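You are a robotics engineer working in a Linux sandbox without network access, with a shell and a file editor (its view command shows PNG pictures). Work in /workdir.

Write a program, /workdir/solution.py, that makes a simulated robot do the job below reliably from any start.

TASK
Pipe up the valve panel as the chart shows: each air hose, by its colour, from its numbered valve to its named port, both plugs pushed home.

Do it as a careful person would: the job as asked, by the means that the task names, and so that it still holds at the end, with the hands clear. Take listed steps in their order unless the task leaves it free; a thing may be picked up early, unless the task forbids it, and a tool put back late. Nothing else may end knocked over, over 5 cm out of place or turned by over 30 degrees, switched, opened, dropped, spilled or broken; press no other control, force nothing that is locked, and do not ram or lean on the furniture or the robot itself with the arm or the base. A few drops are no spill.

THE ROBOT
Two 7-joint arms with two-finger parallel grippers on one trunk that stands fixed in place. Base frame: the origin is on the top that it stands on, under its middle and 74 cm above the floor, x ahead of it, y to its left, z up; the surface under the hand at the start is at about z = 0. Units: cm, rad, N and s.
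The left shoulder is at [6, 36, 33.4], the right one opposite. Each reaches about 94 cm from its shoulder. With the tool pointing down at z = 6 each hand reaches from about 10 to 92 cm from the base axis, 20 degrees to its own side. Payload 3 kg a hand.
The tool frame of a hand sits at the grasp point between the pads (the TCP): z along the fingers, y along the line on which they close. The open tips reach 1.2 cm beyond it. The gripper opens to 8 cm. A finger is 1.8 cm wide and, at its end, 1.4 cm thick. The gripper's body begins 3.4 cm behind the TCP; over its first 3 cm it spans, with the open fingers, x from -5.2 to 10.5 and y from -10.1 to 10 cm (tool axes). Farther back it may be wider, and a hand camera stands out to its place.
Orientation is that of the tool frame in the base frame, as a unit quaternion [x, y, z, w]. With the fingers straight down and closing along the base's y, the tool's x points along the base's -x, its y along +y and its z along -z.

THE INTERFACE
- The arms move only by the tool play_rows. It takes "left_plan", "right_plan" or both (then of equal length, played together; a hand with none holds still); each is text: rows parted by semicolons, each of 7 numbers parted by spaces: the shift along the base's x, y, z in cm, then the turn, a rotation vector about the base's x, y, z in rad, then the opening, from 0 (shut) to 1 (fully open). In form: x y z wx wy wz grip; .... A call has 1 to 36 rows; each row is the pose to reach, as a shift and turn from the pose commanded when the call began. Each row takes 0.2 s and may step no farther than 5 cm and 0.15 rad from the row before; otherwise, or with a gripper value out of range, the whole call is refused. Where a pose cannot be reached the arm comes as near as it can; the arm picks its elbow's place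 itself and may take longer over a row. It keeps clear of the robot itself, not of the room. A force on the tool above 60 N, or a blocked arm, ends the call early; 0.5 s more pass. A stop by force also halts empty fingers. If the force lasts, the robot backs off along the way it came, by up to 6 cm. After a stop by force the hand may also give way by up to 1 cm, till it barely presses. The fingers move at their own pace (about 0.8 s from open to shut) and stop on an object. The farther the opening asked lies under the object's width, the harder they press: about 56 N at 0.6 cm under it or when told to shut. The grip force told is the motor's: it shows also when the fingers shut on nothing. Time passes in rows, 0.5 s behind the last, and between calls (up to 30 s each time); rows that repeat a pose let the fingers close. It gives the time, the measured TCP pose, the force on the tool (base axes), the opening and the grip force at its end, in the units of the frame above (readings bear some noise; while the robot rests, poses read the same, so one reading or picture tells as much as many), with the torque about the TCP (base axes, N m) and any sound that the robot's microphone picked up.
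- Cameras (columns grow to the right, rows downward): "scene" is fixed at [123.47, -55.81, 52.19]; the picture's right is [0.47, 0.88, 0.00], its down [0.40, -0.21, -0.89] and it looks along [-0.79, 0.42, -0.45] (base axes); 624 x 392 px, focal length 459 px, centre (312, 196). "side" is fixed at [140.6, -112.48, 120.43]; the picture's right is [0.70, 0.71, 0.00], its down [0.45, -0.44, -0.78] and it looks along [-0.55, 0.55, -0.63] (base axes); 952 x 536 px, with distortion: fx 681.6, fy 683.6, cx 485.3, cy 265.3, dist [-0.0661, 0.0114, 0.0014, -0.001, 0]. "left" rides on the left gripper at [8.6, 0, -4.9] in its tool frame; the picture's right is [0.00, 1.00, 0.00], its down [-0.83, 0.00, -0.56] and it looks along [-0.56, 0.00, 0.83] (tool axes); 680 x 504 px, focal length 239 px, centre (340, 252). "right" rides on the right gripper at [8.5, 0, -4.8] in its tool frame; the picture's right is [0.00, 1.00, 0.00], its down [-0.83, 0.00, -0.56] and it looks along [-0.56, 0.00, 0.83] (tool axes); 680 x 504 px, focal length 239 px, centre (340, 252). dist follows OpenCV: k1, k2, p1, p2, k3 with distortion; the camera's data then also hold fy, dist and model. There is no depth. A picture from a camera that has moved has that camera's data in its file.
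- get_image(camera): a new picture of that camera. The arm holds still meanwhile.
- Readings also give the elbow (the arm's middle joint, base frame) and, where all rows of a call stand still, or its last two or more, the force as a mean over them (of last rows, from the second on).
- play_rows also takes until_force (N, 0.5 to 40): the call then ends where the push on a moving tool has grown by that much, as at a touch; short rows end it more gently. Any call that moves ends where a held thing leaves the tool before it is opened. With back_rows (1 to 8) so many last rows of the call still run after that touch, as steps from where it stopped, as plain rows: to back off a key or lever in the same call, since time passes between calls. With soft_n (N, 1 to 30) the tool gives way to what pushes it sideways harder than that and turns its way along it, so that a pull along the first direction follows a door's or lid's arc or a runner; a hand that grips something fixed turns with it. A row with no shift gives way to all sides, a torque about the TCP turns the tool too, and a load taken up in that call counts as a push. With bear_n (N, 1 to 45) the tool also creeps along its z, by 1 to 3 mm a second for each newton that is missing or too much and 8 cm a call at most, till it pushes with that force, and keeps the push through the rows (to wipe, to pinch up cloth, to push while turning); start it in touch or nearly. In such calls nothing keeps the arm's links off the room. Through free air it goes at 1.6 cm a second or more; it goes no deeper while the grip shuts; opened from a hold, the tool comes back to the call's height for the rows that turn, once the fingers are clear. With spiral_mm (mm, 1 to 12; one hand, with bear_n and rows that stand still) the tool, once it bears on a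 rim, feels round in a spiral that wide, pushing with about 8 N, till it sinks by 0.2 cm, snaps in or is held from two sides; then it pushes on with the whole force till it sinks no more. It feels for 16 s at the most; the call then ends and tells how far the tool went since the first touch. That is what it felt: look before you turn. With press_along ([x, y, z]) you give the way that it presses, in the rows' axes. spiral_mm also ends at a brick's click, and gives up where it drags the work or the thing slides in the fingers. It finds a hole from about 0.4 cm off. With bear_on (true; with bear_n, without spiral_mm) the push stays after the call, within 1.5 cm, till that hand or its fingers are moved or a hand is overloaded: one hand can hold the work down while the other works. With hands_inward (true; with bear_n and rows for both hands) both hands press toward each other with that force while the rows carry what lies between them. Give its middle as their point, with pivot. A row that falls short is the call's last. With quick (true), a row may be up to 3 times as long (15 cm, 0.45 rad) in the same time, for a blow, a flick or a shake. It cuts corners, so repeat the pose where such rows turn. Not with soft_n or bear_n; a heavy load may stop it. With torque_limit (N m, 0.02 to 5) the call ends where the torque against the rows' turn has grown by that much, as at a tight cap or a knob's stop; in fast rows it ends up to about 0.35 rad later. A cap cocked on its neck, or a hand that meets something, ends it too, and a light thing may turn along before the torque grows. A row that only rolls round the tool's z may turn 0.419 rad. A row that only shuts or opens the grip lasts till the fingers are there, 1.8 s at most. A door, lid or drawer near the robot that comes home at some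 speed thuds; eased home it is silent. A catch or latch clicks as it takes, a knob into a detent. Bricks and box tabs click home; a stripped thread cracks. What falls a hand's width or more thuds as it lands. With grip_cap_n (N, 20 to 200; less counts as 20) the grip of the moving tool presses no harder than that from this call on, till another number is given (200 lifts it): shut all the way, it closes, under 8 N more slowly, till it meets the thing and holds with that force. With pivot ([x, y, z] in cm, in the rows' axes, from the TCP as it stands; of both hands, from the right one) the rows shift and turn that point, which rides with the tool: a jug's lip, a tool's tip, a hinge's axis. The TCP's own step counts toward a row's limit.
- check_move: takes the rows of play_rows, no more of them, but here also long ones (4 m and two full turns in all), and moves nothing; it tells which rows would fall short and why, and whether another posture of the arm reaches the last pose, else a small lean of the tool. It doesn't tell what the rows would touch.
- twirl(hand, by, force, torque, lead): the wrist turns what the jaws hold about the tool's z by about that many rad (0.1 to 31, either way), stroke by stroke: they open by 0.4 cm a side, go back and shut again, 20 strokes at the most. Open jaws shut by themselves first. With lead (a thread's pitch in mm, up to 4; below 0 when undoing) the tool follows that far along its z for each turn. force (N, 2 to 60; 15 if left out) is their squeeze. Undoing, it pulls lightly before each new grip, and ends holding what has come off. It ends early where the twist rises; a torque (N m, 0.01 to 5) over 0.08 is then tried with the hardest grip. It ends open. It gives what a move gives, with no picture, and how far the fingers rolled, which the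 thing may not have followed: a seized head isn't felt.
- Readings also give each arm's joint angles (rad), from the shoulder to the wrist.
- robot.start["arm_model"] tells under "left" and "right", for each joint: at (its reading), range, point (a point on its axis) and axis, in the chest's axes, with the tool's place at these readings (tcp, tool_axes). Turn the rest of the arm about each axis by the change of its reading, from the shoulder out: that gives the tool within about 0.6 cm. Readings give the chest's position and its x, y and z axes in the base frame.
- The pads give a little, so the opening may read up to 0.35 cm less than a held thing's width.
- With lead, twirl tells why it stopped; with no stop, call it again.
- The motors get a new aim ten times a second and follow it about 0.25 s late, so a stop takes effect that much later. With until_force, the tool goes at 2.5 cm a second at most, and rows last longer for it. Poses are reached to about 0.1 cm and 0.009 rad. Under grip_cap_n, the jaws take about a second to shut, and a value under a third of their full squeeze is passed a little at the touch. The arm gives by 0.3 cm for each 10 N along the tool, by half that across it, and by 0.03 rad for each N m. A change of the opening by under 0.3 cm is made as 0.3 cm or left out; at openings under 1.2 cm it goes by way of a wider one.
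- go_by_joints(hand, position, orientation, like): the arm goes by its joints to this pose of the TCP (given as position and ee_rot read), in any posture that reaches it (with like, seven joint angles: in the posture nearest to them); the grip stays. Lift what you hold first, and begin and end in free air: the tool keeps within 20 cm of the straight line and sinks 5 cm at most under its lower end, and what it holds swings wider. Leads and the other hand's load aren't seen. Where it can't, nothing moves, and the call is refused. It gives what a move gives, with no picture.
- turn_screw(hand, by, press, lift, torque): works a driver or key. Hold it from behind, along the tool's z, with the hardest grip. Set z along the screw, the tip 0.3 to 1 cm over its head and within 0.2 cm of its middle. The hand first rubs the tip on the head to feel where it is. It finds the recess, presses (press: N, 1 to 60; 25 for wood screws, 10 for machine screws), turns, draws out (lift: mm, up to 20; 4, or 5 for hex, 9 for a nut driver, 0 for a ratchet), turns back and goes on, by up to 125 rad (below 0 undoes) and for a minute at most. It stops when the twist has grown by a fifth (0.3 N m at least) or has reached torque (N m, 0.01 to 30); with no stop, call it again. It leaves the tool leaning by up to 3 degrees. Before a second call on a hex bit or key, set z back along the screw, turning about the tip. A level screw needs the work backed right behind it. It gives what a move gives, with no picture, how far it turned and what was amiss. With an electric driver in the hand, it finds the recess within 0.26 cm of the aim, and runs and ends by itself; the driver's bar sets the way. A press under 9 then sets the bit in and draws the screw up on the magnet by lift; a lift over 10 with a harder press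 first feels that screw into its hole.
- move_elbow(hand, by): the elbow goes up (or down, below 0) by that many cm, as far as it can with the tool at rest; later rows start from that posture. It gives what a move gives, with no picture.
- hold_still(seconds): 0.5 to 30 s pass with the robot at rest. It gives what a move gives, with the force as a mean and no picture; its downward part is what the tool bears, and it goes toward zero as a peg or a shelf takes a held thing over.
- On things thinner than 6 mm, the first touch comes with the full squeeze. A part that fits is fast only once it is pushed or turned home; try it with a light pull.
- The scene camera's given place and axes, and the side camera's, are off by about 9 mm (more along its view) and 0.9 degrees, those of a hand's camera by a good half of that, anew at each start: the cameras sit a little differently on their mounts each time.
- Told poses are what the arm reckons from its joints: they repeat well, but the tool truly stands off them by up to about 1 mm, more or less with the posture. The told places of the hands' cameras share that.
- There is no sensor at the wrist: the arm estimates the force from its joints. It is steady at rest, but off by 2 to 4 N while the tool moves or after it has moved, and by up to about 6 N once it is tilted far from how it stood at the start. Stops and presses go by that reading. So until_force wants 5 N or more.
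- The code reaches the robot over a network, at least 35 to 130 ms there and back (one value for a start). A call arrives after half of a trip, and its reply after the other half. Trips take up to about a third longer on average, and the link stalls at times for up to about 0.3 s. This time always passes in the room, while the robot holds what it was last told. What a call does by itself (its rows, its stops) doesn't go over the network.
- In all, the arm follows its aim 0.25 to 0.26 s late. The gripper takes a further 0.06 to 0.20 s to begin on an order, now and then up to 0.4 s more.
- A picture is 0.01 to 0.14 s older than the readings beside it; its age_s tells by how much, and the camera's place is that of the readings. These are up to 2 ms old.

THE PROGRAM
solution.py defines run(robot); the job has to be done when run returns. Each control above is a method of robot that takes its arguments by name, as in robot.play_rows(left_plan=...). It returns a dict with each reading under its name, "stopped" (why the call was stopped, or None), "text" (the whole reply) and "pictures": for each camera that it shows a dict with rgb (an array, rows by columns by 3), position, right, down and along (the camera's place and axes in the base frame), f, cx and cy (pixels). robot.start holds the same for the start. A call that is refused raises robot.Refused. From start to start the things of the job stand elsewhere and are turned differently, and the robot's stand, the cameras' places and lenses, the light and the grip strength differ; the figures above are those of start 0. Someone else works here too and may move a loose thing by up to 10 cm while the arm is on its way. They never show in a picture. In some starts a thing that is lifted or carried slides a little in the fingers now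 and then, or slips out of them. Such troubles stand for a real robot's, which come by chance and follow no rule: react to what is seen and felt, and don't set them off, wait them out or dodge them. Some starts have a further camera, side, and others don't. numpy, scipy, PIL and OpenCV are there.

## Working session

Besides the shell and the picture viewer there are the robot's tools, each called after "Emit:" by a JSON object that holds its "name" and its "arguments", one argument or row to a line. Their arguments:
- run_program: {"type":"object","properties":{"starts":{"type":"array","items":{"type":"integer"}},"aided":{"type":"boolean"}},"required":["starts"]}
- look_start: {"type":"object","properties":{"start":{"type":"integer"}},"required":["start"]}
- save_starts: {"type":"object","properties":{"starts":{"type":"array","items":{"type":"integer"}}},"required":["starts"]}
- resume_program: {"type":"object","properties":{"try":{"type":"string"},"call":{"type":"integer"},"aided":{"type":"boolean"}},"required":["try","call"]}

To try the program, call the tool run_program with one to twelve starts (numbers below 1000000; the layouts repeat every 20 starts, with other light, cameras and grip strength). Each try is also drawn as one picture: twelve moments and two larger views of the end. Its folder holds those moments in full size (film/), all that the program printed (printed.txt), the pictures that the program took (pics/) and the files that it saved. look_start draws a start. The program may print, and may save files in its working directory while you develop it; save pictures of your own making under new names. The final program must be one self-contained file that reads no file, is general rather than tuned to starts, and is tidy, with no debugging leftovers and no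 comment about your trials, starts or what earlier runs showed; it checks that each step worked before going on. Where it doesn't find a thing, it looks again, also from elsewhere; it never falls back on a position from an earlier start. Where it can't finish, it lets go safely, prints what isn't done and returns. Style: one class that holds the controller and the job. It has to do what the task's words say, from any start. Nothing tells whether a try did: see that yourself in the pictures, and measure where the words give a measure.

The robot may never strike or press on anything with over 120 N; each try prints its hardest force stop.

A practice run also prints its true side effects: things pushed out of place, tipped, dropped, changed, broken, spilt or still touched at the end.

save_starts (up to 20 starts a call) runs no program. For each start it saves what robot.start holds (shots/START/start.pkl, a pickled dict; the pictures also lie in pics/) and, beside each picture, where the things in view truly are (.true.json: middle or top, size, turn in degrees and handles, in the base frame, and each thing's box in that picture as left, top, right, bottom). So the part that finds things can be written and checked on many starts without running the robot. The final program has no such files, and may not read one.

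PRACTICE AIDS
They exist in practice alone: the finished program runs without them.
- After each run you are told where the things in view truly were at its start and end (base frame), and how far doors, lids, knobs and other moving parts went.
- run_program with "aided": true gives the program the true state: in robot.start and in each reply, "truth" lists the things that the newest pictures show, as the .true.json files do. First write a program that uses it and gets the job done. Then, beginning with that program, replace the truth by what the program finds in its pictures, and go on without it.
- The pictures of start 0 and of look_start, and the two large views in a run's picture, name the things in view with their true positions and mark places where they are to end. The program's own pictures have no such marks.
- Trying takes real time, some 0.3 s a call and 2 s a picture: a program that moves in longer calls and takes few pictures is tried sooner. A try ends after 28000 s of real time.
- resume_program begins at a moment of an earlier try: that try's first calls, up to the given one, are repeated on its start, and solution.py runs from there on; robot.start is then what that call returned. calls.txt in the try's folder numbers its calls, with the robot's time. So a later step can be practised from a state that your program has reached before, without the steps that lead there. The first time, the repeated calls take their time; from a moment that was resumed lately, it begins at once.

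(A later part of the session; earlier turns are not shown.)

```bash
cd /workdir && cat src/c_hoses.py
```

```text
# ---------------------------------------------------------------- the hoses


def hue_and_chroma(colours):
    red, green, blue = np.moveaxis(colours, -1, 0)
    a, b = red - (green + blue) / 2, 0.866 * (green - blue)
    return (np.degrees(np.arctan2(b, a)) + 60) % 360 - 60, np.hypot(a, b)


def split_red_from_orange(hues):
    split = 11.0
    for _ in range(6):
        red, orange = hues[abs(hues - split + 9) < 9], hues[abs(hues - split - 9) < 9]
        if min(len(red), len(orange)) > 100:
            split = (np.median(red) + np.median(orange)) / 2
    return split


def name_hues(hue, split, spare=0):
    bands = {"red": (split - 22, split), "orange": (split, split + 20), "yellow": (split + 20, 65),
             "green": (105, 170), "blue": (190, 235)}
    return {colour: ramp(np.minimum(hue - low, high - hue) + spare, -2, 2)
            for colour, (low, high) in bands.items()}


def colour_signs(picture, step, split):
    """For each colour: how strongly a hose and a plug of it show, and the least that counts as full."""
    balanced = picture / np.median(picture, axis=(0, 1))
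    grey = np.uint8(np.clip(100 * balanced.mean(-1), 1, 255))
    near = cv2.morphologyEx(cv2.blur(grey, (3, 3)), cv2.MORPH_CLOSE, disc(1.5 / step))
    ground = cv2.medianBlur(near, 2 * round(4.5 / step) + 1)
    hue, chroma = hue_and_chroma(balanced * 100 / np.maximum(ground, 80)[..., None])
    split, neutral = split or split_red_from_orange(hue[chroma > 0.3]), ramp(chroma, 0.2, 0.1)
    hoses, plugs = name_hues(hue, split), name_hues(hue, split, 4)
    signs = {colour: (hoses[colour] * chroma, plugs[colour] * chroma, 0.33) for colour in hoses}
    smooth = cv2.GaussianBlur(grey, (0, 0), 0.08 / step)
    ridge = smooth / cv2.morphologyEx(smooth, cv2.MORPH_OPEN, disc(1.2 / step)) - 1
    white = neutral * ramp(grey / ground, 0.96, 1.05) * np.minimum(ridge - 0.05, 0.25)
    light = grey / np.maximum(0.5 * ground + 0.5 * np.minimum(near, ground), 70)
    dark = np.float32(neutral * np.minimum(0.7 - light, 0.34))
    black = neutral * cv2.morphologyEx(dark, cv2.MORPH_CLOSE, disc(0.45 / step))
    return {**signs, "white": (white, white, 0.2), "black": (black, black, 0.34)}, split


def map_table(view, panel, middle, size, step, split=None):
    """The table from above, as layers of likeness (0 to 1) for each colour."""
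    corner = middle - size[0] / 2 * panel.along + size[1] / 2 * panel.inward
    points = lattice(corner, panel.along, -panel.inward, *(span(0, side, step) for side in size))
    pixels, coarse = project(view, points), cv2.resize(points, (2 * size[0], 2 * size[1]))
    sight = np.min([room_distance(panel, coarse + part * (view.place - coarse))
                    for part in span(0, 0.7, 0.1)], axis=0)
    plates = np.maximum(abs(points[..., 0] - 2) - 4, abs(abs(points[..., 1]) - 36)) < 11
    seen = in_frame(view, pixels) & (cv2.resize(sight, points.shape[1::-1]) > 0.8)
    picture = sample(cv2.GaussianBlur(view.rgb, (0, 0), 0.6), pixels)
    picture[~seen] = np.median(picture[seen], axis=0) if seen.any() else 128
    signs, split = colour_signs(picture, step, split)
    layers, plugs = {}, {}
    for colour, (hose, plug, least) in signs.items():
        valid = seen & ~plates if colour == "black" else seen
        full = max(np.quantile(hose * valid, 1 - 2 / (size[0] * size[1])), least)
        layers[colour], plugs[colour] = (ramp(sign * valid, 0.25 * full, 0.8 * full) for sign in (hose, plug))
    others = {colour: np.max([layers[name] for name in layers if name != colour], axis=0)
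              * (1 - plugs[colour]) for colour in layers}
    return Bag(corner=corner, axes=np.column_stack([panel.along, -panel.inward]) / step, step=step,
               points=points, layers=layers, plugs=plugs, others=others, seen=seen, split=split,
               eye=view.place, picture=picture)


def read_map(table, layer, points):
    pixels = (points - table.corner) @ table.axes
    return map_coordinates(layer, np.moveaxis(pixels[..., ::-1], -1, 0), order=1, mode="nearest")


def patch(place, heading, lengthwise, crosswise):
    """The points of a level rectangle, laid out about a place and a heading."""
    return lattice(place, level(heading), level(heading + np.pi / 2), lengthwise, crosswise)


def crowding(table, colour, place, heading, long, wide):
    """The area (cm2) that other hoses cover in a rectangle with these half sides."""
    points = patch(place, heading, span(-long, long, 0.2), span(-wide, wide, 0.2))
    return 0.04 * (read_map(table, table.others[colour], points) > 0.6).sum()


def hemmed_in(table, plug):
    """Whether another hose lies where the fingers have to stand beside this plug."""
    middle = plug.place - GRIP_BACK * level(plug.heading)
    return crowding(table, plug.colour, middle, plug.heading, 1.2, 2.6) > 0.15


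def centre_on_hose(table, colour, place, heading):
    """The middle of the hose that passes near a place; None if there is none."""
    points = patch(place, heading, span(-0.8, 0.8, 0.2), span(-3, 3, 0.05))
    profile = np.convolve(read_map(table, table.plugs[colour], points).mean(1),
                          np.hanning(17) / 8, "same")
    return points[profile.argmax()].mean(0) if profile.max() > 0.3 else None


def straddle(table, colour, place, heading, widest=8.0):
    """Where fingers that close across a heading tread on and take in the least of other hoses."""
    lengthwise, aside = span(-1.1, 1.1, 0.1), span(-6, 6, 0.1)
    points = patch(place, heading, lengthwise, aside)
    own, others = ((ramp(read_map(table, layers[colour], points), 0.3, 0.8)
                    * ramp(abs(lengthwise), 1.2, 0.5)).max(1) for layers in (table.plugs, table.others))
    apart = aside - aside[:, None]
    trodden = ((np.maximum(own, abs(aside) < 0.35) * ramp(abs(apart), 1.2, 0.5)).max(1) ** 2
               + (others * ramp(abs(apart), 1.0, 0.3)).max(1) ** 2)
    strays = abs(np.cumsum(others) - others[aside < 0].sum()) / 6
    costs = 10 * trodden + 10 * strays + 0.2 * abs(aside)
    costs = np.where((aside[:, None] < 0) & (aside > 0) & (apart < widest + FINGER),
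                     costs[:, None] + costs, np.inf)
    low, high = aside[list(np.unravel_index(costs.argmin(), costs.shape))]
    return Bag(place=place + (low + high) / 2 * level(heading + np.pi / 2),
               opening=high - low - FINGER, cost=costs.min())


def dragged(line, index, steps, swings):
    """How a hose comes to lie if its point at index is carried by each step and turned by each swing."""
    lines = np.tile(line @ [1, 1j, 0], (len(steps), 1))
    for _ in range(4):
        old = lines.copy()
        lines[:, index] += steps @ [1, 1j, 0] / 4
        for k in [*range(index - 1, -1, -1), *range(index + 1, len(line))]:
            last = k + np.sign(index - k)
            link = old[:, k] - old[:, last] + 1e-9
            trailing = np.angle(8 + (old[:, last] - lines[:, last]) / link)
            stiff = np.exp(-((k - index) / 11) ** 2)
            lines[:, k] = lines[:, last] + link * np.exp(1j * (stiff * swings / 4 + (1 - stiff) * trailing))
    return np.stack([lines.real, lines.imag, np.full(lines.shape, line[0, 2])], -1)


def follow(table, gain, place):
    """The smooth line from a place that gathers the most gain: its score and its points."""
    bends, headings = span(-0.5, 0.5, 0.1), np.arange(6) * np.pi / 3
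    lines, scores = np.tile(place, (6, 1, 1)), np.zeros(6)
    best, line = 0, lines[0]
    for _ in range(HOSE_LENGTH + 8):
        headings = (headings[:, None] + bends).ravel()
        lines = np.repeat(lines, len(bends), axis=0)
        ends = lines[:, -1] + np.column_stack([np.cos(headings), np.sin(headings), 0 * headings])
        again = np.linalg.norm(lines - ends[:, None], axis=-1).min(1) < 0.8
        scores = (scores[:, None] - 3 * bends ** 2).ravel() + read_map(table, gain, ends) - again
        order = np.argsort(-scores)
        cells = np.round(np.column_stack([ends[:, :2] * 3, headings * 5])) @ [1e6, 1e3, 1]
        keep = order[np.sort(np.unique(cells[order], return_index=True)[1])[:80]]
        lines = np.concatenate([lines, ends[:, None]], axis=1)[keep]
        headings, scores = headings[keep], scores[keep]
        if scores[0] > best:
            best, line = scores[0], lines[0]
    return best, line


def longest_stretch(table, colour, layer):
    covered = np.maximum(table.others[colour], ~table.seen)
    gain = np.maximum(layer, 0.15 * covered) - 0.25
    _, pieces, sizes, _ = cv2.connectedComponentsWithStats(np.uint8(layer > 0.4))
    found = [(0, np.empty((0, 3)))]
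    for piece in 1 + np.argsort(-sizes[1:, cv2.CC_STAT_AREA])[:3]:
        seed = table.points[pieces == piece][layer[pieces == piece].argmax()]
        if not any((np.linalg.norm(line - seed, axis=1) < 1).any() for _, line in found):
            found.append(follow(table, gain, follow(table, gain, seed)[1][-1]))
    return max(found, key=lambda pair: pair[0])[1]


def gap_cost(table, line, more):
    """How unlikely it is that one stretch of hose goes on as the other; hidden parts count little."""
    open_table = cv2.erode(np.uint8(table.seen), disc(1.2 / table.step))
    seen = read_map(table, open_table, np.linspace(line[-1], more[0], 12)).mean()
    return np.linalg.norm(line[-1] - more[0]) * (0.2 + 0.8 * seen)


def find_hose(table, colour):
    """Points a centimetre apart along the hose of this colour, as far as it shows."""
    layer = cv2.GaussianBlur(table.layers[colour], (0, 0), 0.15 / table.step)
    line = longest_stretch(table, colour, layer)
    while 8 < len(line) < HOSE_LENGTH - 3:
        pixels = np.int32((line - table.corner) @ table.axes)
        cv2.polylines(layer, [pixels], False, 0, round(1.8 / table.step))
        more = longest_stretch(table, colour, layer)
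        if len(more) < 4:
            break
        line, more = min(product((line, line[::-1]), (more, more[::-1])),
                         key=lambda pair: gap_cost(table, *pair))
        gap = round(np.linalg.norm(line[-1] - more[0]))
        if gap_cost(table, line, more) > 6 or len(line) + gap + len(more) > HOSE_LENGTH + 9:
            break
        line = np.vstack([line, np.linspace(line[-1], more[0], gap + 1)[1:-1], more])
    return line


def plug_pattern():
    """Where a plug and its hose's end show their colour from above, and how much that counts."""
    lengthwise, crosswise = span(-4.0, 3.4, 0.15), span(-1.35, 1.35, 0.15)
    ahead, aside = np.meshgrid(lengthwise, abs(crosswise))
    radius = np.interp(ahead, [-2.3, -1.6], [0.33, 0.78])
    shown = ramp(aside - radius, 0.15, -0.15) * ramp(ahead, 0.9, 0.6)
    weight = np.where(ahead < -2.6, 0.6, 1.0) * ~((aside < 0.5) & (ahead > 0.9) & (ahead < 2.3))
    return Bag(lengthwise=lengthwise, crosswise=crosswise, shown=shown,
               weight=weight / np.linalg.norm(weight * shown))


PLUG_PATTERN = plug_pattern()


def fit_plug(table, colour, place, heading):
    """The plug of this colour near a place and heading, with the share of it that fits badly."""
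    pattern, nudges = PLUG_PATTERN, 0.03 * np.eye(3)

    def misfits(values):
        points = patch(np.r_[values[:2], 0], values[2], pattern.lengthwise, pattern.crosswise)
        shown = read_map(table, table.plugs[colour], points)
        covered = read_map(table, table.others[colour], points)
        return (pattern.weight * (shown - pattern.shown) * (1 - 0.4 * covered)).ravel()

    def slopes(values):
        return np.transpose([misfits(values + n) - misfits(values - n) for n in nudges]) / 0.06

    spots = patch(place, heading, span(-2.4, 1.8, 0.6), span(-1, 1, 0.5)).reshape(-1, 3)
    start = min((np.r_[spot[:2], heading + swing] for spot in spots for swing in (-0.3, 0, 0.3)),
                key=lambda values: (misfits(values) ** 2).sum())
    fit = least_squares(misfits, start, slopes, max_nfev=15)
    return Bag(colour=colour, place=np.r_[fit.x[:2], table.corner[2]], heading=fit.x[2],
               pitch=0.0, doubt=2 * fit.cost, eye=table.eye)


def in_depth(plug, again):
    """A plug with its height and pitch, from two sightings that both took it to lie flat."""
    ray = plug.place - plug.eye
    first, second = (np.cross(p.place - p.eye, level(p.heading)) for p in (plug, again))
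    place = plug.eye + ray * (second @ (again.eye - plug.eye)) / (second @ ray)
    axis = unit(np.cross(first, second))
    axis *= np.sign(axis @ level(plug.heading))
    lift, pitch = place[2] - plug.place[2], 0.8 * np.arcsin(axis[2]) + 0.03
    if again.doubt > 0.3 or not -1.2 < lift < 4 or abs(pitch) > 0.5 or lift < 0.2 and abs(pitch) < 0.08:
        return plug
    return Bag(**{**vars(plug), "place": place if lift > 0 else plug.place, "heading": bearing(axis),
                  "pitch": pitch})
```

```bash
cd /workdir && cat src/d_arm.py src/b_panel.py
```

```text
# ---------------------------------------------------------------- the arms


def make_arm(model, chest):
    axes = unit(model["axis"])
    cross = np.array([np.cross(np.eye(3), axis) for axis in axes])
    points = np.vstack([model["point"], model["tcp"]]) + chest
    low, high = np.array(model["range"]).T
    return Bag(at=np.array(model["at"]), low=low, high=high, axes=axes, cross=cross,
               shoulder=points[0], links=np.diff(points, axis=0),
               tool=Rotation.from_matrix(np.transpose(model["tool_axes"])).as_matrix())


def chain(arm, postures):
    """Joint points (the TCP last), joint axes and tool axes for a stack of postures."""
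    change = (np.atleast_2d(postures) - arm.at)[..., None, None]
    turns = np.eye(3) + np.sin(change) * arm.cross + (1 - np.cos(change)) * (arm.cross @ arm.cross)
    points, axes = np.empty((len(change), 8, 3)), np.empty((len(change), 7, 3))
    points[:, 0], total = arm.shoulder, np.eye(3)
    for joint in range(7):
        total = total @ turns[:, joint]
        axes[:, joint] = total @ arm.axes[joint]
        points[:, joint + 1] = points[:, joint] + total @ arm.links[joint]
    return points, axes, total @ arm.tool


def reach(arm, postures, place, tool, steps):
    """Moves postures to a tool pose by the least joint motion; also tells which got there."""
    for step in range(steps + 1):
        points, axes, now = chain(arm, postures)
        error = np.hstack([(place - points[:, 7]) / 100, turn_between(now, tool)])
        if step == steps:
            return postures, np.abs(error).max(1) < 1e-3
        jacobian = np.concatenate([np.cross(axes, points[:, 7:] - points[:, :7]) / 100, axes], 2)
        normal = jacobian.transpose(0, 2, 1) @ jacobian + 1e-4 * np.eye(6)
        move = (jacobian @ np.linalg.solve(normal, error[..., None]))[..., 0]
        move /= np.maximum(1, np.abs(move).max(1, keepdims=True) / 0.5)
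        postures = np.clip(postures + move, arm.low, arm.high)


def joint_room(arm, postures):
    """How far postures stay from the joints' ends, a stretched elbow and a folded wrist."""
    ends = np.minimum(postures - arm.low, arm.high - postures).min(-1)
    return np.minimum(ends, np.minimum(postures[..., 3] - 0.62, 2.3 - postures[..., 5]))


def postures_for(arm, place, tool):
    """A spread of postures that all give this tool pose."""
    seeds = np.random.default_rng(0).uniform([-1.6, -0.6, -1.4, 1.2, -2.6, -0.3, -3.4],
                                             [1.9, 1.1, 1.4, 2.8, 2.6, 1.4, 1.9], (64, 7))
    found, there = reach(arm, seeds, place, tool, 18)
    found = found[there & (joint_room(arm, found) > JOINT_ROOM)]
    return found[np.unique(np.round(found / 0.25), axis=0, return_index=True)[1]]


def between(poses, shift=4.0, angle=0.14):
    """Poses in even steps along straight legs, without the first."""
    steps = []
    for (start, first), (end, last) in zip(poses, poses[1:]):
        vector = turn_between(first, last)
        count = int(max(np.linalg.norm(end - start) / shift, np.linalg.norm(vector) / angle)) + 1
        steps += [(start + (end - start) * part, turn(vector * part) @ first)
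                  for part in np.arange(1, count + 1) / count]
    return steps


def hand_shape():
    """Balls (x, y, z, radius in tool axes) round the gripper's body, its box and its camera."""
    balls = [(x, y, z, 0.5) for y in span(-9.75, 9.75, 1.95) for side in (-1, 1)
             for x, z in ((1.8 * side, -3.95), (2.2 * side, -9.8))]
    balls += [(x, y, z, 0.2) for y in (-1.5, 1.5)
              for x, z in ((-3.2, -4.9), (-4.1, -4.9), (-5.0, -4.9), (-5.0, -8.2))]
    balls += [(9.2, 0, -6.5, 1.9), (6.3, 0, -7.6, 1.4), (4.0, 0, -8.6, 1.4)]
    return np.array(balls)


HAND_BALLS = hand_shape()
LINK_RADII = np.array([7, 7, 7, 6.5, 6.5, 6.5, 6.5, 6.3, 6, 5, 4.2, 5.2, 5.5, 5.2, 5, 4.6, 3, 3])


def arm_shape(arm, postures):
    """Middles of the balls round the links and round the hand, and the TCP."""
    points, axes, tool = chain(arm, postures)
    shoulder, upper, elbow, wrist, tcp = (points[:, k] for k in (0, 2, 3, 4, 7))
    back = axes[:, 4] * np.sign(((elbow - wrist) * axes[:, 4]).sum(1, keepdims=True))
    side, down = -np.sign(arm.shoulder[1]) * axes[:, 5], tool[..., 2]
    links = [shoulder + 6 * axes[:, 1], shoulder - 6 * axes[:, 1],
             0.65 * shoulder + 0.35 * upper, 0.4 * shoulder + 0.6 * upper,
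             0.2 * shoulder + 0.5 * upper + 0.3 * elbow,
             elbow + 5.5 * axes[:, 3], elbow - 5.5 * axes[:, 3],
             wrist + 31 * back, wrist + 23 * back, wrist + 16 * back + 5 * side,
             wrist + 8 * back + 8.5 * side, wrist + 8 * side, wrist,
             tcp - 20.7 * down, tcp - 24 * down, tcp - 14 * down,
             tcp + tool @ np.array([-4.2, 4.2, -12.5]), tcp + tool @ np.array([-4.2, -4.2, -12.5])]
    return np.stack(links, 1), tcp[:, None] + HAND_BALLS[:, :3] @ tool.transpose(0, 2, 1), tcp


def box_distance(points, middle, axes, half):
    beyond = np.abs((points - middle) @ axes) - half
    return np.linalg.norm(np.maximum(beyond, 0), axis=-1) + np.minimum(beyond.max(-1), 0)


def rod_distance(points, start, end, radius):
    line = np.subtract(end, start)
    part = np.clip((points - start) @ line / (line @ line), 0, 1)
    return np.linalg.norm(points - start - part[..., None] * line, axis=-1) - radius


def balls_distance(points, middles, radii):
    squares = (points ** 2).sum(-1)[..., None] + (middles ** 2).sum(-1)[..., None, :] \
        - 2 * points @ np.swapaxes(middles, -1, -2)
    return (np.sqrt(np.maximum(squares, 0)) - radii).min(-1)


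def room_distance(panel, points):
    """Distance to the panel, the chart behind it, the robot's post and its arms' bases."""
    along, depth, height = np.moveaxis((points - on_table(panel, 0, 0)) @ panel.axes, -1, 0)
    chart = np.maximum(abs(along - 30) - 31, 0.866 * abs(depth - 26.3) + 0.5 * (height - 30))
    valves = box_distance(points, on_table(panel, 3 * panel.pitch, -4.2), panel.axes,
                          [3.6 * panel.pitch, 4.2, VALVE_TOP])
    ports = box_distance(points, on_table(panel, panel.length - 3 * panel.pitch, -2.7), panel.axes,
                         [3.6 * panel.pitch, 2.7, PORT_TOP])
    mirrored = np.stack([points[..., 0], abs(points[..., 1]), points[..., 2]], -1)
    seated = (panel.sockets[sorted(panel.seated)] - panel.origin) @ panel.along
    aside = abs(along[..., None] - seated).min(-1, initial=99)
    plugs = np.linalg.norm([aside, np.minimum(depth + 2.4, 0), height - SOCKET_HEIGHT], axis=0) - 0.8
    return np.min([chart, valves, ports, plugs,
                   box_distance(points, [0, 0, 0], np.eye(3), [7, 6, 12]),
                   rod_distance(points, [-1, 0, 10], [-13, 0, 70], 3),
                   box_distance(mirrored, [1.8, 36, 0], np.eye(3), [11.4, 9.5, 14]),
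                   rod_distance(mirrored, [6, 36, 0], [6, 36, 26], 7.5)], axis=0)


def hand_gap(panel, place, tool):
    """The gap between the hand alone and the room or the table."""
    balls = place + HAND_BALLS[:, :3] @ tool.T
    return (np.minimum(room_distance(panel, balls), balls[:, 2] - panel.table)
            - HAND_BALLS[:, 3]).min()


def fingers_gap(panel, place, tool, opening):
    """The gap between the open fingers and the room."""
    corners = list(product((-1, 1), (-opening / 2 - FINGER, opening / 2 + FINGER), (1.2, -3.4)))
    return room_distance(panel, place + corners @ tool.T).min()


def fingers_drop(tool):
    """How far the fingers' lowest corner lies under the TCP."""
    return 0.9 * abs(tool[2, 0]) - 1.2 * tool[2, 2]


def standing(panel, place, tool):
    """The pose over a place in which the fingers just clear the table."""
    return np.r_[place[:2], panel.table + fingers_drop(tool) + 0.1], tool


def raised(pose, height):
    return pose[0] + height * UP, pose[1]


def hovering(pose):
    """The pose from which the hand's camera has a close look at where it is to grip."""
    place, tool = pose
    return place + 9 * UP - 7 * max(tool[2, 0], 0) * level(bearing(tool[:, 0])), tool


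def cheapest(plans):
    return min(filter(None, plans), key=lambda plan: plan.cost, default=None)


def plug_route(panel, plug, socket, grip, pick=None):
    """The poses that take a plug from where it lies into a socket."""
    lean, camera_ahead, roll = grip
    lean += np.clip(plug.pitch, -0.3, 0.15)
    axis = np.cos(plug.pitch) * level(plug.heading) + np.sin(plug.pitch) * UP
    if pick is None:
        place = plug.place - GRIP_BACK * axis
        tool = tool_axes(plug.heading, lean, camera_ahead)
        pick = raised(standing(panel, place, tool), max(place[2] - panel.table - PLUG_RADIUS, 0))
    tool = turn(roll * panel.inward) @ tool_axes(panel.heading, lean - plug.pitch, camera_ahead)
    tip = (plug.place + PLUG_TIP * axis - pick[0]) @ pick[1] * [1, 0, 1]
    mouth = panel.sockets[socket] - tool @ tip
    carry = [raised(pick, 2), (pick[0] + 8 * UP - 2 * level(plug.heading), pick[1]),
             (mouth - 4 * panel.inward + 5 * UP, tool),
             (mouth - 1.3 * panel.inward + 3 * UP, tool), (mouth - 1.2 * panel.inward, tool)]
    seat = (mouth + STEM * panel.inward, tool)
    leave = (seat[0] + 9 * UP - 2 * panel.inward, tool)
    return Bag(pick=pick, carry=carry, mouth=(mouth, tool),
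               poses=[hovering(pick), raised(pick, 2), pick, *carry, seat, leave])



def shift_route(hold, option):
    """The poses that take a hose from a hold to where it is laid down."""
    pick = hold.pose
    lay_down = (np.r_[(hold.place + option.step)[:2], pick[0][2]],
                turn((option.swing - hold.skew) * UP) @ pick[1])
    carry = [raised(pick, 2), raised(pick, 5), raised(lay_down, 6)]
    return Bag(pick=pick, carry=carry, lay_down=lay_down,
               poses=[hovering(pick), raised(pick, 2), pick, *carry, lay_down, raised(lay_down, 11)])

# ---------------------------------------------------------------- the panel
# Panel coordinates run from the first valve's socket: along the row, into the panel, up.


def make_panel(fit):
    """The panel from its first socket's place, its yaw, its pitch and the first port's offset."""
    along, inward = level(fit[3]), level(fit[3] + np.pi / 2)
    offsets = np.r_[np.arange(ROWS) * fit[4], fit[5] + np.arange(ROWS) * fit[4]]
    return Bag(fit=fit, origin=fit[:3], along=along, inward=inward, heading=bearing(inward),
               axes=np.column_stack([along, inward, UP]), length=offsets[-1], pitch=fit[4],
               sockets=fit[:3] + offsets[:, None] * along, table=fit[2] - SOCKET_HEIGHT,
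               seated=set())


def on_table(panel, along, out, height=0.0):
    """The point so far along the panel, out from its face and above the table."""
    return panel.origin + panel.axes @ [along, -out, height - SOCKET_HEIGHT]


def guess_panel(views):
    """A rough panel from overhead views, by its row of white valves with black coils; or None."""
    xs, ys = span(-10, 115, 0.5), span(-80, 80, 0.5)
    tops = []
    for view in views:
        pixels = project(view, lattice(VALVE_TOP * UP, level(0), level(np.pi / 2), xs, ys))
        grey = sample(view.rgb, pixels).mean(-1) / np.median(view.rgb)
        tops.append(np.float32(in_frame(view, pixels) * np.clip(grey - 1, -0.6, 0.4)))
    x, y = np.meshgrid(span(-17, 17, 0.5), span(-17, 17, 0.5))
    best, found = 0.2, None
    for yaw in np.radians(np.arange(0, 360, 1.5)):
        along, depth = x * np.cos(yaw) + y * np.sin(yaw), y * np.cos(yaw) - x * np.sin(yaw)
        comb = np.cos(2 * np.pi * along / PITCH) * (abs(along) < PITCH * ROWS / 2)
        valves, coils = ramp(abs(depth - 2.7), 2.5, 2.0), ramp(abs(depth - 6.5), 1.8, 1.3)
        kernel = comb * (valves - coils) + 0.4 * np.maximum(comb, 0) * (valves - 1.45 * coils)
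        score = np.max([cv2.filter2D(top, -1, 2 * kernel / abs(kernel).sum()) for top in tops], 0)
        if score.max() > best:
            best, (row, column) = score.max(), np.unravel_index(score.argmax(), score.shape)
            first = np.array([xs[column], ys[row], SOCKET_HEIGHT]) - 3 * PITCH * level(yaw)
            found = make_panel(np.r_[first, yaw, PITCH, FIRST_PORT])
    return found


def ring_pattern():
    radius = np.hypot(*np.meshgrid(span(-1.35, 1.35, 0.05), span(-1.35, 1.35, 0.05)))
    pattern = np.zeros(radius.shape + (3,)) + (30, 35, 42)
    for edge, colour in ((1.1, (160, 160, 165)), (0.8, (20, 80, 160)), (0.36, (15, 15, 15))):
        pattern += ramp(radius, edge + 0.025, edge - 0.025)[..., None] * (colour - pattern)
    return cv2.GaussianBlur(pattern.astype(np.float32), (0, 0), 1.4)


RING_PATTERN = ring_pattern()


def sockets_in_view(view, panel):
    rays = panel.sockets - view.place
    return np.flatnonzero(in_frame(view, project(view, panel.sockets), 12)
                          & (unit(rays) @ panel.inward > 0.3))


def find_rings(view, panel, wide, tall):
    """Numbers and pixels of the empty sockets that show near where the panel puts them."""
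    columns, rows = span(-1.35 - wide, 1.35 + wide, 0.05), span(-1.35 - tall, 1.35 + tall, 0.05)
    numbers, pixels = [], []
    for number in sockets_in_view(view, panel):
        socket = panel.sockets[number]
        patch = sample(view.rgb, project(view, lattice(socket, panel.along, UP, columns, rows)))
        score = cv2.matchTemplate(patch.astype(np.float32), RING_PATTERN, cv2.TM_CCOEFF_NORMED)
        row, column = np.unravel_index(score.argmax(), score.shape)
        if score.max() < 0.78 or not (0 < row < len(score) - 1 and 0 < column < len(score.T) - 1):
            continue
        fine = [(after - before) / (4 * peak - 2 * before - 2 * after) for before, peak, after
                in (score[row, column - 1:column + 2], score[row - 1:row + 2, column])]
        shift = (np.array([column, row]) + fine) * 0.05 - [wide, tall]
        numbers.append(number)
        pixels.append(project(view, socket + shift[0] * panel.along + shift[1] * UP))
    return numbers, np.array(pixels)


def adjust(panel, mounts, sightings):
    """Fits the panel and the hand cameras' mounting errors to all sightings of sockets."""
    def misfits(values):
        sockets = make_panel(values[:6]).sockets
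        errors = dict(zip(HANDS, values[6:].reshape(2, 6)))
        parts = [(values[4:6] - [PITCH, FIRST_PORT]) * [0.5, 0.06],
                 values[6:] * np.tile([0.2, 0.2, 0.1, 15, 15, 15], 2)]
        for view, numbers, pixels in sightings:
            seen = project(remount(view, errors[view.camera]), sockets[numbers])
            distance = np.linalg.norm(sockets[numbers] - view.place, axis=1, keepdims=True)
            parts.append(((seen - pixels) * np.minimum(distance, 25) / view.focal).ravel())
        return np.concatenate(parts)

    start = np.r_[panel.fit, mounts["left"], mounts["right"]]
    values = least_squares(misfits, start, loss="soft_l1", f_scale=0.1, x_scale="jac").x
    return make_panel(values[:6]), dict(zip(HANDS, values[6:].reshape(2, 6)))
```

```bash
cd /workdir && sed -n 1,330p src/e_job.py
```

```text
# ---------------------------------------------------------------- the job


class PanelPiper:
    """Drives the robot and pipes up the panel."""

    def __init__(self, robot):
        self.robot, self.reply = robot, robot.start
        self.arms = {hand: make_arm(robot.start["arm_model"][hand], robot.start["chest position"])
                     for hand in HANDS}
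        self.opening = dict.fromkeys(HANDS, 8.0)
        self.mounts = dict.fromkeys(HANDS, np.zeros(6))
        self.frame = make_view(robot.start["pictures"]["left"], "left")
        self.socket_views, self.hands = [], []
        self.panel = self.chart = self.table = None
        self.ends, self.misses, self.setbacks = [], [], np.zeros(2 * ROWS)
        self.random = np.random.default_rng(0)

    # ------------------------------------------------------------ readings and motion

    def pose(self, hand):
        return (np.array(self.reply[f"{hand}_position"]),
                Rotation.from_quat(self.reply[f"{hand}_ee_rot"]).as_matrix())

    def posture(self, hand):
        return np.array(self.reply[f"{hand}_joint angles"])

    def force(self, hand):
        return np.array(self.reply[f"{hand}_contact_force"])

    def width(self, hand):
        return self.reply[f"{hand}_grip_width"]

    def play(self, hand, steps, **options):
        """Plays rows of shifts and turns at the hand's present opening."""
        plan = "; ".join(" ".join(f"{value:.4f}" for value in [*step, self.opening[hand] / 8])
                         for step in steps)
        self.reply = self.robot.play_rows(**{f"{hand}_plan": plan}, **options)

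    def move(self, hand, poses, shift=3.0, **options):
        """Takes the tool along straight legs; tells whether it got there without a stop."""
        steps = between([self.pose(hand), *poses], shift)
        while steps:
            (place, tool), rows, steps = self.pose(hand), steps[:36], steps[36:]
            self.play(hand, [np.r_[aim - place, turn_between(tool, axes)] for aim, axes in rows], **options)
            (place, tool), (aim, axes) = self.pose(hand), rows[-1]
            if self.reply["stopped"] or np.linalg.norm(np.r_[aim - place, 10 * turn_between(tool, axes)]) > 1.5:
                return False
        return True

    def clearance(self, hand, postures, beside=None, floor=0.0):
        """The least gap of each posture to the room, the table, the other arm and itself."""
        other = OTHER[hand]
        links, balls, tcp = arm_shape(self.arms[hand], postures)
        their_links, their_balls, _ = arm_shape(self.arms[other],
                                                PARKED if beside is None else beside)
        middles = np.concatenate([links[:, 4:], balls], 1)
        radii = np.r_[LINK_RADII[4:] + 1, HAND_BALLS[:, 3]]
        if floor:
            middles, radii = np.concatenate([middles, tcp[:, None]], 1), np.r_[radii, 4]
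        gaps = np.min([room_distance(self.panel, middles),
                       middles[..., 2] - self.panel.table - floor,
                       balls_distance(middles, their_links, LINK_RADII + 2),
                       balls_distance(middles, their_balls[:, ::6], 7)], axis=0) - radii
        own = balls_distance(middles[:, 7:], links[:, :5], LINK_RADII[:5] + 1) - radii[7:]
        return np.minimum(gaps.min(1), own.min(1))

    def travel(self, hand, goal):
        """Takes an empty hand through free air to a posture; tells whether it got there."""
        arm, start, beside = self.arms[hand], self.posture(hand), self.posture(OTHER[hand])
        ends = np.minimum(self.clearance(hand, [start, goal], beside, 4.0), 3.0) - 0.3
        parts = np.linspace(0, 1, 41)
        wanted = np.interp(parts, [0, 0.08, 0.3, 0.7, 0.92, 1], np.repeat([ends[0], 2.7, ends[1]], 2))
        for spread in np.linspace(0, 1.1, 400):
            via = (start + goal) / 2 + spread * (self.random.normal(size=7) * 0.7 + RAISE)
            via = np.clip(via, arm.low + 0.2, arm.high - 0.2)
            path = np.vstack([np.linspace(start, via, 21), np.linspace(via, goal, 21)[1:]])
            if joint_room(arm, via) > 0 and (self.clearance(hand, path, beside, 4.0) > wanted).all():
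                break
        else:
            return False
        last = 0
        for k in range(1, len(path)):
            if k == 40 or k == 20 and spread or abs(path[k + 1] - path[last])[:6].max() > 0.9:
                if abs(self.posture(hand) - path[last]).max() > 0.6 \
                        or not self.swing(hand, path[last + 1:k + 1]):
                    return False
                last = k
        return True

    def swing(self, hand, path):
        """Follows postures by the joints as far as the robot agrees to, and the rest by rows."""
        points, _, tools = chain(self.arms[hand], path)
        poses, done = list(zip(points[:, 7], tools)), 0
        for k in range(len(path) - 1, 0, -3):
            with suppress(self.robot.Refused):
                self.reply = self.robot.go_by_joints(
                    hand=hand, position=points[k, 7].tolist(), like=path[k].tolist(),
                    orientation=Rotation.from_matrix(tools[k]).as_quat().tolist())
                done = k + 1
                break
        return not (done and self.reply["stopped"]) and self.move(hand, poses[done:])

    def go(self, hand, goal):
        """Parks the other arm and travels; tells whether that worked."""
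        self.hands.sort(key=lambda name: name != hand)
        for arm, posture, near in ((OTHER[hand], PARKED, 0.3), (hand, goal, 0.03)):
            if abs(self.posture(arm) - posture).max() > near \
                    and not any(self.travel(arm, posture) for _ in range(3)):
                return False
        return True

    def plan(self, hand, poses, starts=None):
        """The best posture from which the tool can follow these poses, and its cost; or None."""
        arm, least = self.arms[hand], JOINT_ROOM if starts is None else 0.01
        if min(hand_gap(self.panel, *pose) for pose in poses) < 0.1:
            return None
        postures = starts = postures_for(arm, *poses[0]) if starts is None else starts
        rooms = np.full(len(starts), 0.5)
        for place, tool in between(poses, 5.0, 0.25):
            if len(starts):
                postures, there = reach(arm, postures, place, tool, 3)
                rooms = np.minimum(rooms, joint_room(arm, postures))
                keep = there & (rooms > least) & (self.clearance(hand, postures) > 0.1)
                starts, postures, rooms = starts[keep], postures[keep], rooms[keep]
        if not len(starts):
            return None
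        costs = (0.15 * np.linalg.norm(starts - self.posture(hand), axis=1) + 0.25 / rooms
                 + 0.5 * (hand != self.hands[0]))
        return Bag(hand=hand, posture=starts[costs.argmin()], cost=costs.min())

    def can_follow(self, hand, poses):
        return self.plan(hand, [self.pose(hand), *poses], self.posture(hand)[None]) is not None

    def set_fingers(self, hand, opening):
        """Opens or shuts the fingers and gives the width that they reach."""
        self.opening[hand] = opening
        self.play(hand, np.zeros((4, 6)))
        return self.width(hand)

    def touch_down(self, hand, pose):
        """Lowers the fingers to a pose or till they touch; gives their height over the table."""
        if not self.move(hand, [raised(pose, 2)], 2.0):
            return np.inf
        spare = pose[0][2] - fingers_drop(pose[1]) - self.panel.table
        self.move(hand, [raised(pose, -0.8 if spare < 0.3 else 0)], 0.15, until_force=7)
        place, tool = self.pose(hand)
        height = place[2] - fingers_drop(tool) - self.panel.table
        self.move(hand, [(np.r_[pose[0][:2], place[2] + (0.1 if height < 0.25 else -0.05)], pose[1])])
        return height

    def let_go(self, hand, opening=2.3):
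        """Opens the fingers a little, rises clear, opens them wide and draws the hand up."""
        if self.opening[hand] == 0:
            self.set_fingers(hand, max(self.width(hand) + 0.9, opening))
        place, tool = self.pose(hand)
        clear = (place + 3 * UP - 1.5 * tool[:, 2], tool)
        self.move(hand, [clear], 2.0)
        if fingers_gap(self.panel, *clear, 8.0) > 0.2:
            self.set_fingers(hand, 8.0)
        self.move(hand, [(np.r_[(place - 6 * tool[:, 2])[:2], self.panel.table + 14], tool)], 2.0)

    # ------------------------------------------------------------ looking

    def snap(self, hand):
        return make_view(self.robot.get_image(camera=hand)["pictures"][hand], hand)

    def vantage(self, hand, eye, tool):
        """The nearest free posture that puts the hand's camera at eye; or None."""
        postures = postures_for(self.arms[hand], eye - tool @ CAMERA_PLACE, tool)
        if len(postures):
            postures = postures[self.clearance(hand, postures, floor=4.0) > 1.5]
        return min(postures, key=lambda p: np.linalg.norm(p - self.posture(hand)), default=None)

    def view_from(self, eye, tool):
        return Bag(**{**vars(self.frame), "place": eye, "axes": tool @ CAMERA_AXES})

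    def look_at(self, points, eye):
        """A view from eye that takes in these points, by whichever hand gets there; or None."""
        tools = [tool_axes(self.panel.heading + swing, lean) for lean in (0.36, 0, -0.4, 0.7)
                 for swing in (0, 0.3, -0.3, np.pi, np.pi + 0.3, np.pi - 0.3)]
        tools = [tool for tool in tools
                 if in_frame(self.frame, project(self.view_from(eye, tool), points), 12).all()]
        for hand in list(self.hands):
            postures = [self.vantage(hand, eye, tool) for tool in tools]
            nearest = min((p for p in postures if p is not None), default=None,
                          key=lambda p: np.linalg.norm(p - self.posture(hand)))
            if nearest is not None and self.go(hand, nearest):
                return remount(self.snap(hand), self.mounts[hand])
        return None

    def find_panel(self):
        """Raises both hands and finds the panel roughly from above."""
        for hand in HANDS:
            place, tool = self.pose(hand)
            self.move(hand, [(np.r_[place[:2], 52], tool)], 4.0)
        for x, y in ((54, 20), (62, 38), (40, 30)):
            spots = {"left": np.array([x, y, 56.0]), "right": np.array([x, -y, 56.0])}
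            for hand in sorted(HANDS, key=lambda h: self.pose(h)[0][1] / spots[h][1]):
                self.move(hand, [(spots[hand], tool_axes(np.pi, 0.33))], 4.0)
            self.panel = guess_panel([self.snap(hand) for hand in HANDS])
            if self.panel:
                return
        raise RuntimeError("the panel was not found")

    def calibrate(self, hand):
        """Views the sockets from all round, to fix the panel and this hand's camera."""
        stands = []
        for along, swing, lean in product((10, 22, 38, 50), np.arange(8) * np.pi / 4, (0.0, 0.65)):
            eye = on_table(self.panel, along, 15, 23)
            tool = tool_axes(self.panel.heading + swing, lean)
            count = len(sockets_in_view(self.view_from(eye, tool), self.panel))
            if count >= 5:
                stands.append(Bag(eye=eye, tool=tool, worth=count, novelty=9.0))
        seen = 0
        while stands and seen < 6:
            stand = stands.pop(np.argmax([s.worth * s.novelty for s in stands]))
            posture = self.vantage(hand, stand.eye, stand.tool)
            if posture is None or not self.go(hand, posture):
                continue
            seen += self.sight_sockets(self.snap(hand), first=not seen)
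            for s in stands:
                s.novelty = min(s.novelty, np.linalg.norm(turn_between(s.tool, stand.tool))
                                + np.linalg.norm(s.eye - stand.eye) / 40)
        if seen >= 3:
            self.hands.insert(0, hand)

    def sight_sockets(self, view, first):
        """Refits panel and cameras with the sockets in this view; tells whether there were any."""
        def sighting(view, slip=0.0):
            panel = make_panel(self.panel.fit + np.r_[slip * PITCH * self.panel.along, 0, 0, 0])
            return view, *find_rings(remount(view, self.mounts[view.camera]), panel, 1.7, 3.0)

        newest = max((sighting(view, slip) for slip in ((0, -0.5, 0.5, -1, 1) if first else (0,))),
                     key=lambda found: len(found[1]))
        if len(newest[1]) < 3:
            return False
        sightings = [found for found in map(sighting, self.socket_views) if found[1]]
        self.panel, self.mounts = adjust(self.panel, self.mounts, [*sightings, newest])
        self.socket_views.append(view)
        return True

    def study_chart(self):
        """Reads the chart and the ports' labels."""
        labels = np.array([label_plane(self.panel, socket) for socket in self.panel.sockets[ROWS:]])
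        for along, out, up in ((0, 0, 0), (-8, 3, 4), (8, 2, 2), (-16, 6, 9), (0, 10, 14)):
            sheet = self.look_at(chart_plane(self.panel)[::50, 80:-79:40],
                                 on_table(self.panel, 31 + along, 4 + out, 36 + up))
            ports = self.look_at(labels[:, ::23, ::41],
                                 on_table(self.panel, 44 + along, 15 + out, 22 + up))
            self.chart = sheet and ports and read_chart(sheet, ports, self.panel)
            if self.chart:
                return
        raise RuntimeError("the chart could not be read")

    def survey(self, spot):
        """Looks over the table from a spot and lists the hoses' loose ends."""
        along, out, height = spot
        corners = [on_table(self.panel, along + side * height, out + edge * height)
                   for side in (-1, 1) for edge in (-0.48, 0.45)]
        view = self.look_at(corners, on_table(self.panel, *spot))
        if view is None:
            return []
        self.table = map_table(view, self.panel, on_table(self.panel, 30, 22, 0.6), (130, 64), 0.15)
        return [end for colour in self.chart for end in self.loose_ends(colour)]

    def loose_ends(self, colour):
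        """This hose's unplugged ends, each with its socket and the hose's line from it on."""
        wanted = [socket for socket in self.chart[colour] if socket not in self.panel.seated]
        line = find_hose(self.table, colour) if wanted else []
        if len(line) < 12:
            return []
        anchor = None
        if len(wanted) == 2:
            lines = sorted([line, line[::-1]], key=lambda way: way[0] @ self.panel.along)
        else:
            anchor = self.panel.sockets[sum(self.chart[colour]) - wanted[0]] - 2 * self.panel.inward
            nearest = np.linalg.norm(line - anchor, axis=1).argmin()
            lines = [line if 2 * nearest > len(line) else line[::-1]]
        return [Bag(colour=colour, socket=socket, line=way, anchor=anchor,
                    plug=fit_plug(self.table, colour, way[0], bearing(way[0] - way[3])))
                for socket, way in zip(wanted, lines)]

    def close_look(self, hand, place, height):
        view = remount(self.snap(hand), self.mounts[hand])
        middle = np.r_[place[:2], self.panel.table + height]
        return map_table(view, self.panel, middle, (26, 26), 0.08, self.table.split)

    def locate(self, hand, plug):
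        """The plug under the hovering hand, from two looks side by side; None if it isn't there."""
        self.opening[hand] = 2.3
        table = self.close_look(hand, plug.place, PLUG_RADIUS)
        plug = fit_plug(table, plug.colour, plug.place, plug.heading)
        self.note("close", plug.doubt, hemmed_in(table, plug), plug=plug, table=table)
        if plug.doubt > 0.3:
            return None
        place, tool = self.pose(hand)
        for aside in sorted((place + 6 * tool[:, 1], place - 6 * tool[:, 1]),
                            key=lambda spot: -hand_gap(self.panel, spot, tool)):
            if self.can_follow(hand, [(aside, tool)]) and self.move(hand, [(aside, tool)]):
                table = self.close_look(hand, plug.place, PLUG_RADIUS)
                self.move(hand, [(place, tool)])
                again = fit_plug(table, plug.colour, plug.place, plug.heading)
                self.note("stereo", again.doubt, in_depth(plug, again).place[2] - plug.place[2], in_depth(plug, again).pitch, plug=in_depth(plug, again), table=table)
                return in_depth(plug, again)
        return plug

    # ------------------------------------------------------------ plugging in

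    def plan_plugging(self, plug, socket):
        """The best arm, grip and posture to take this plug straight to its socket; or None."""
        best = None
        for (rank, grip), hand in product(enumerate(PLUG_GRIPS), self.hands):
            if best and best.cost < 0.5 * rank + 0.8:
                break
            plan = self.plan(hand, plug_route(self.panel, plug, socket, grip).poses)
            if plan:
                plan.grip, plan.cost = grip, plan.cost + 0.5 * rank
                best = cheapest([best, plan])
        return best

    def plug_in(self, end, plan):
        """Goes to a plug, has a close look and takes it to its socket; tells whether it sits."""
        plug = end.plug
        for _ in range(2):
            plug = plan and self.go(plan.hand, plan.posture) and self.locate(plan.hand, plug)
            if not plug:
                break
            if self.can_follow(plan.hand, plug_route(self.panel, plug, end.socket, plan.grip).poses[1:]):
                seated = self.seat(plan.hand, plug, end.socket, plan.grip)
```

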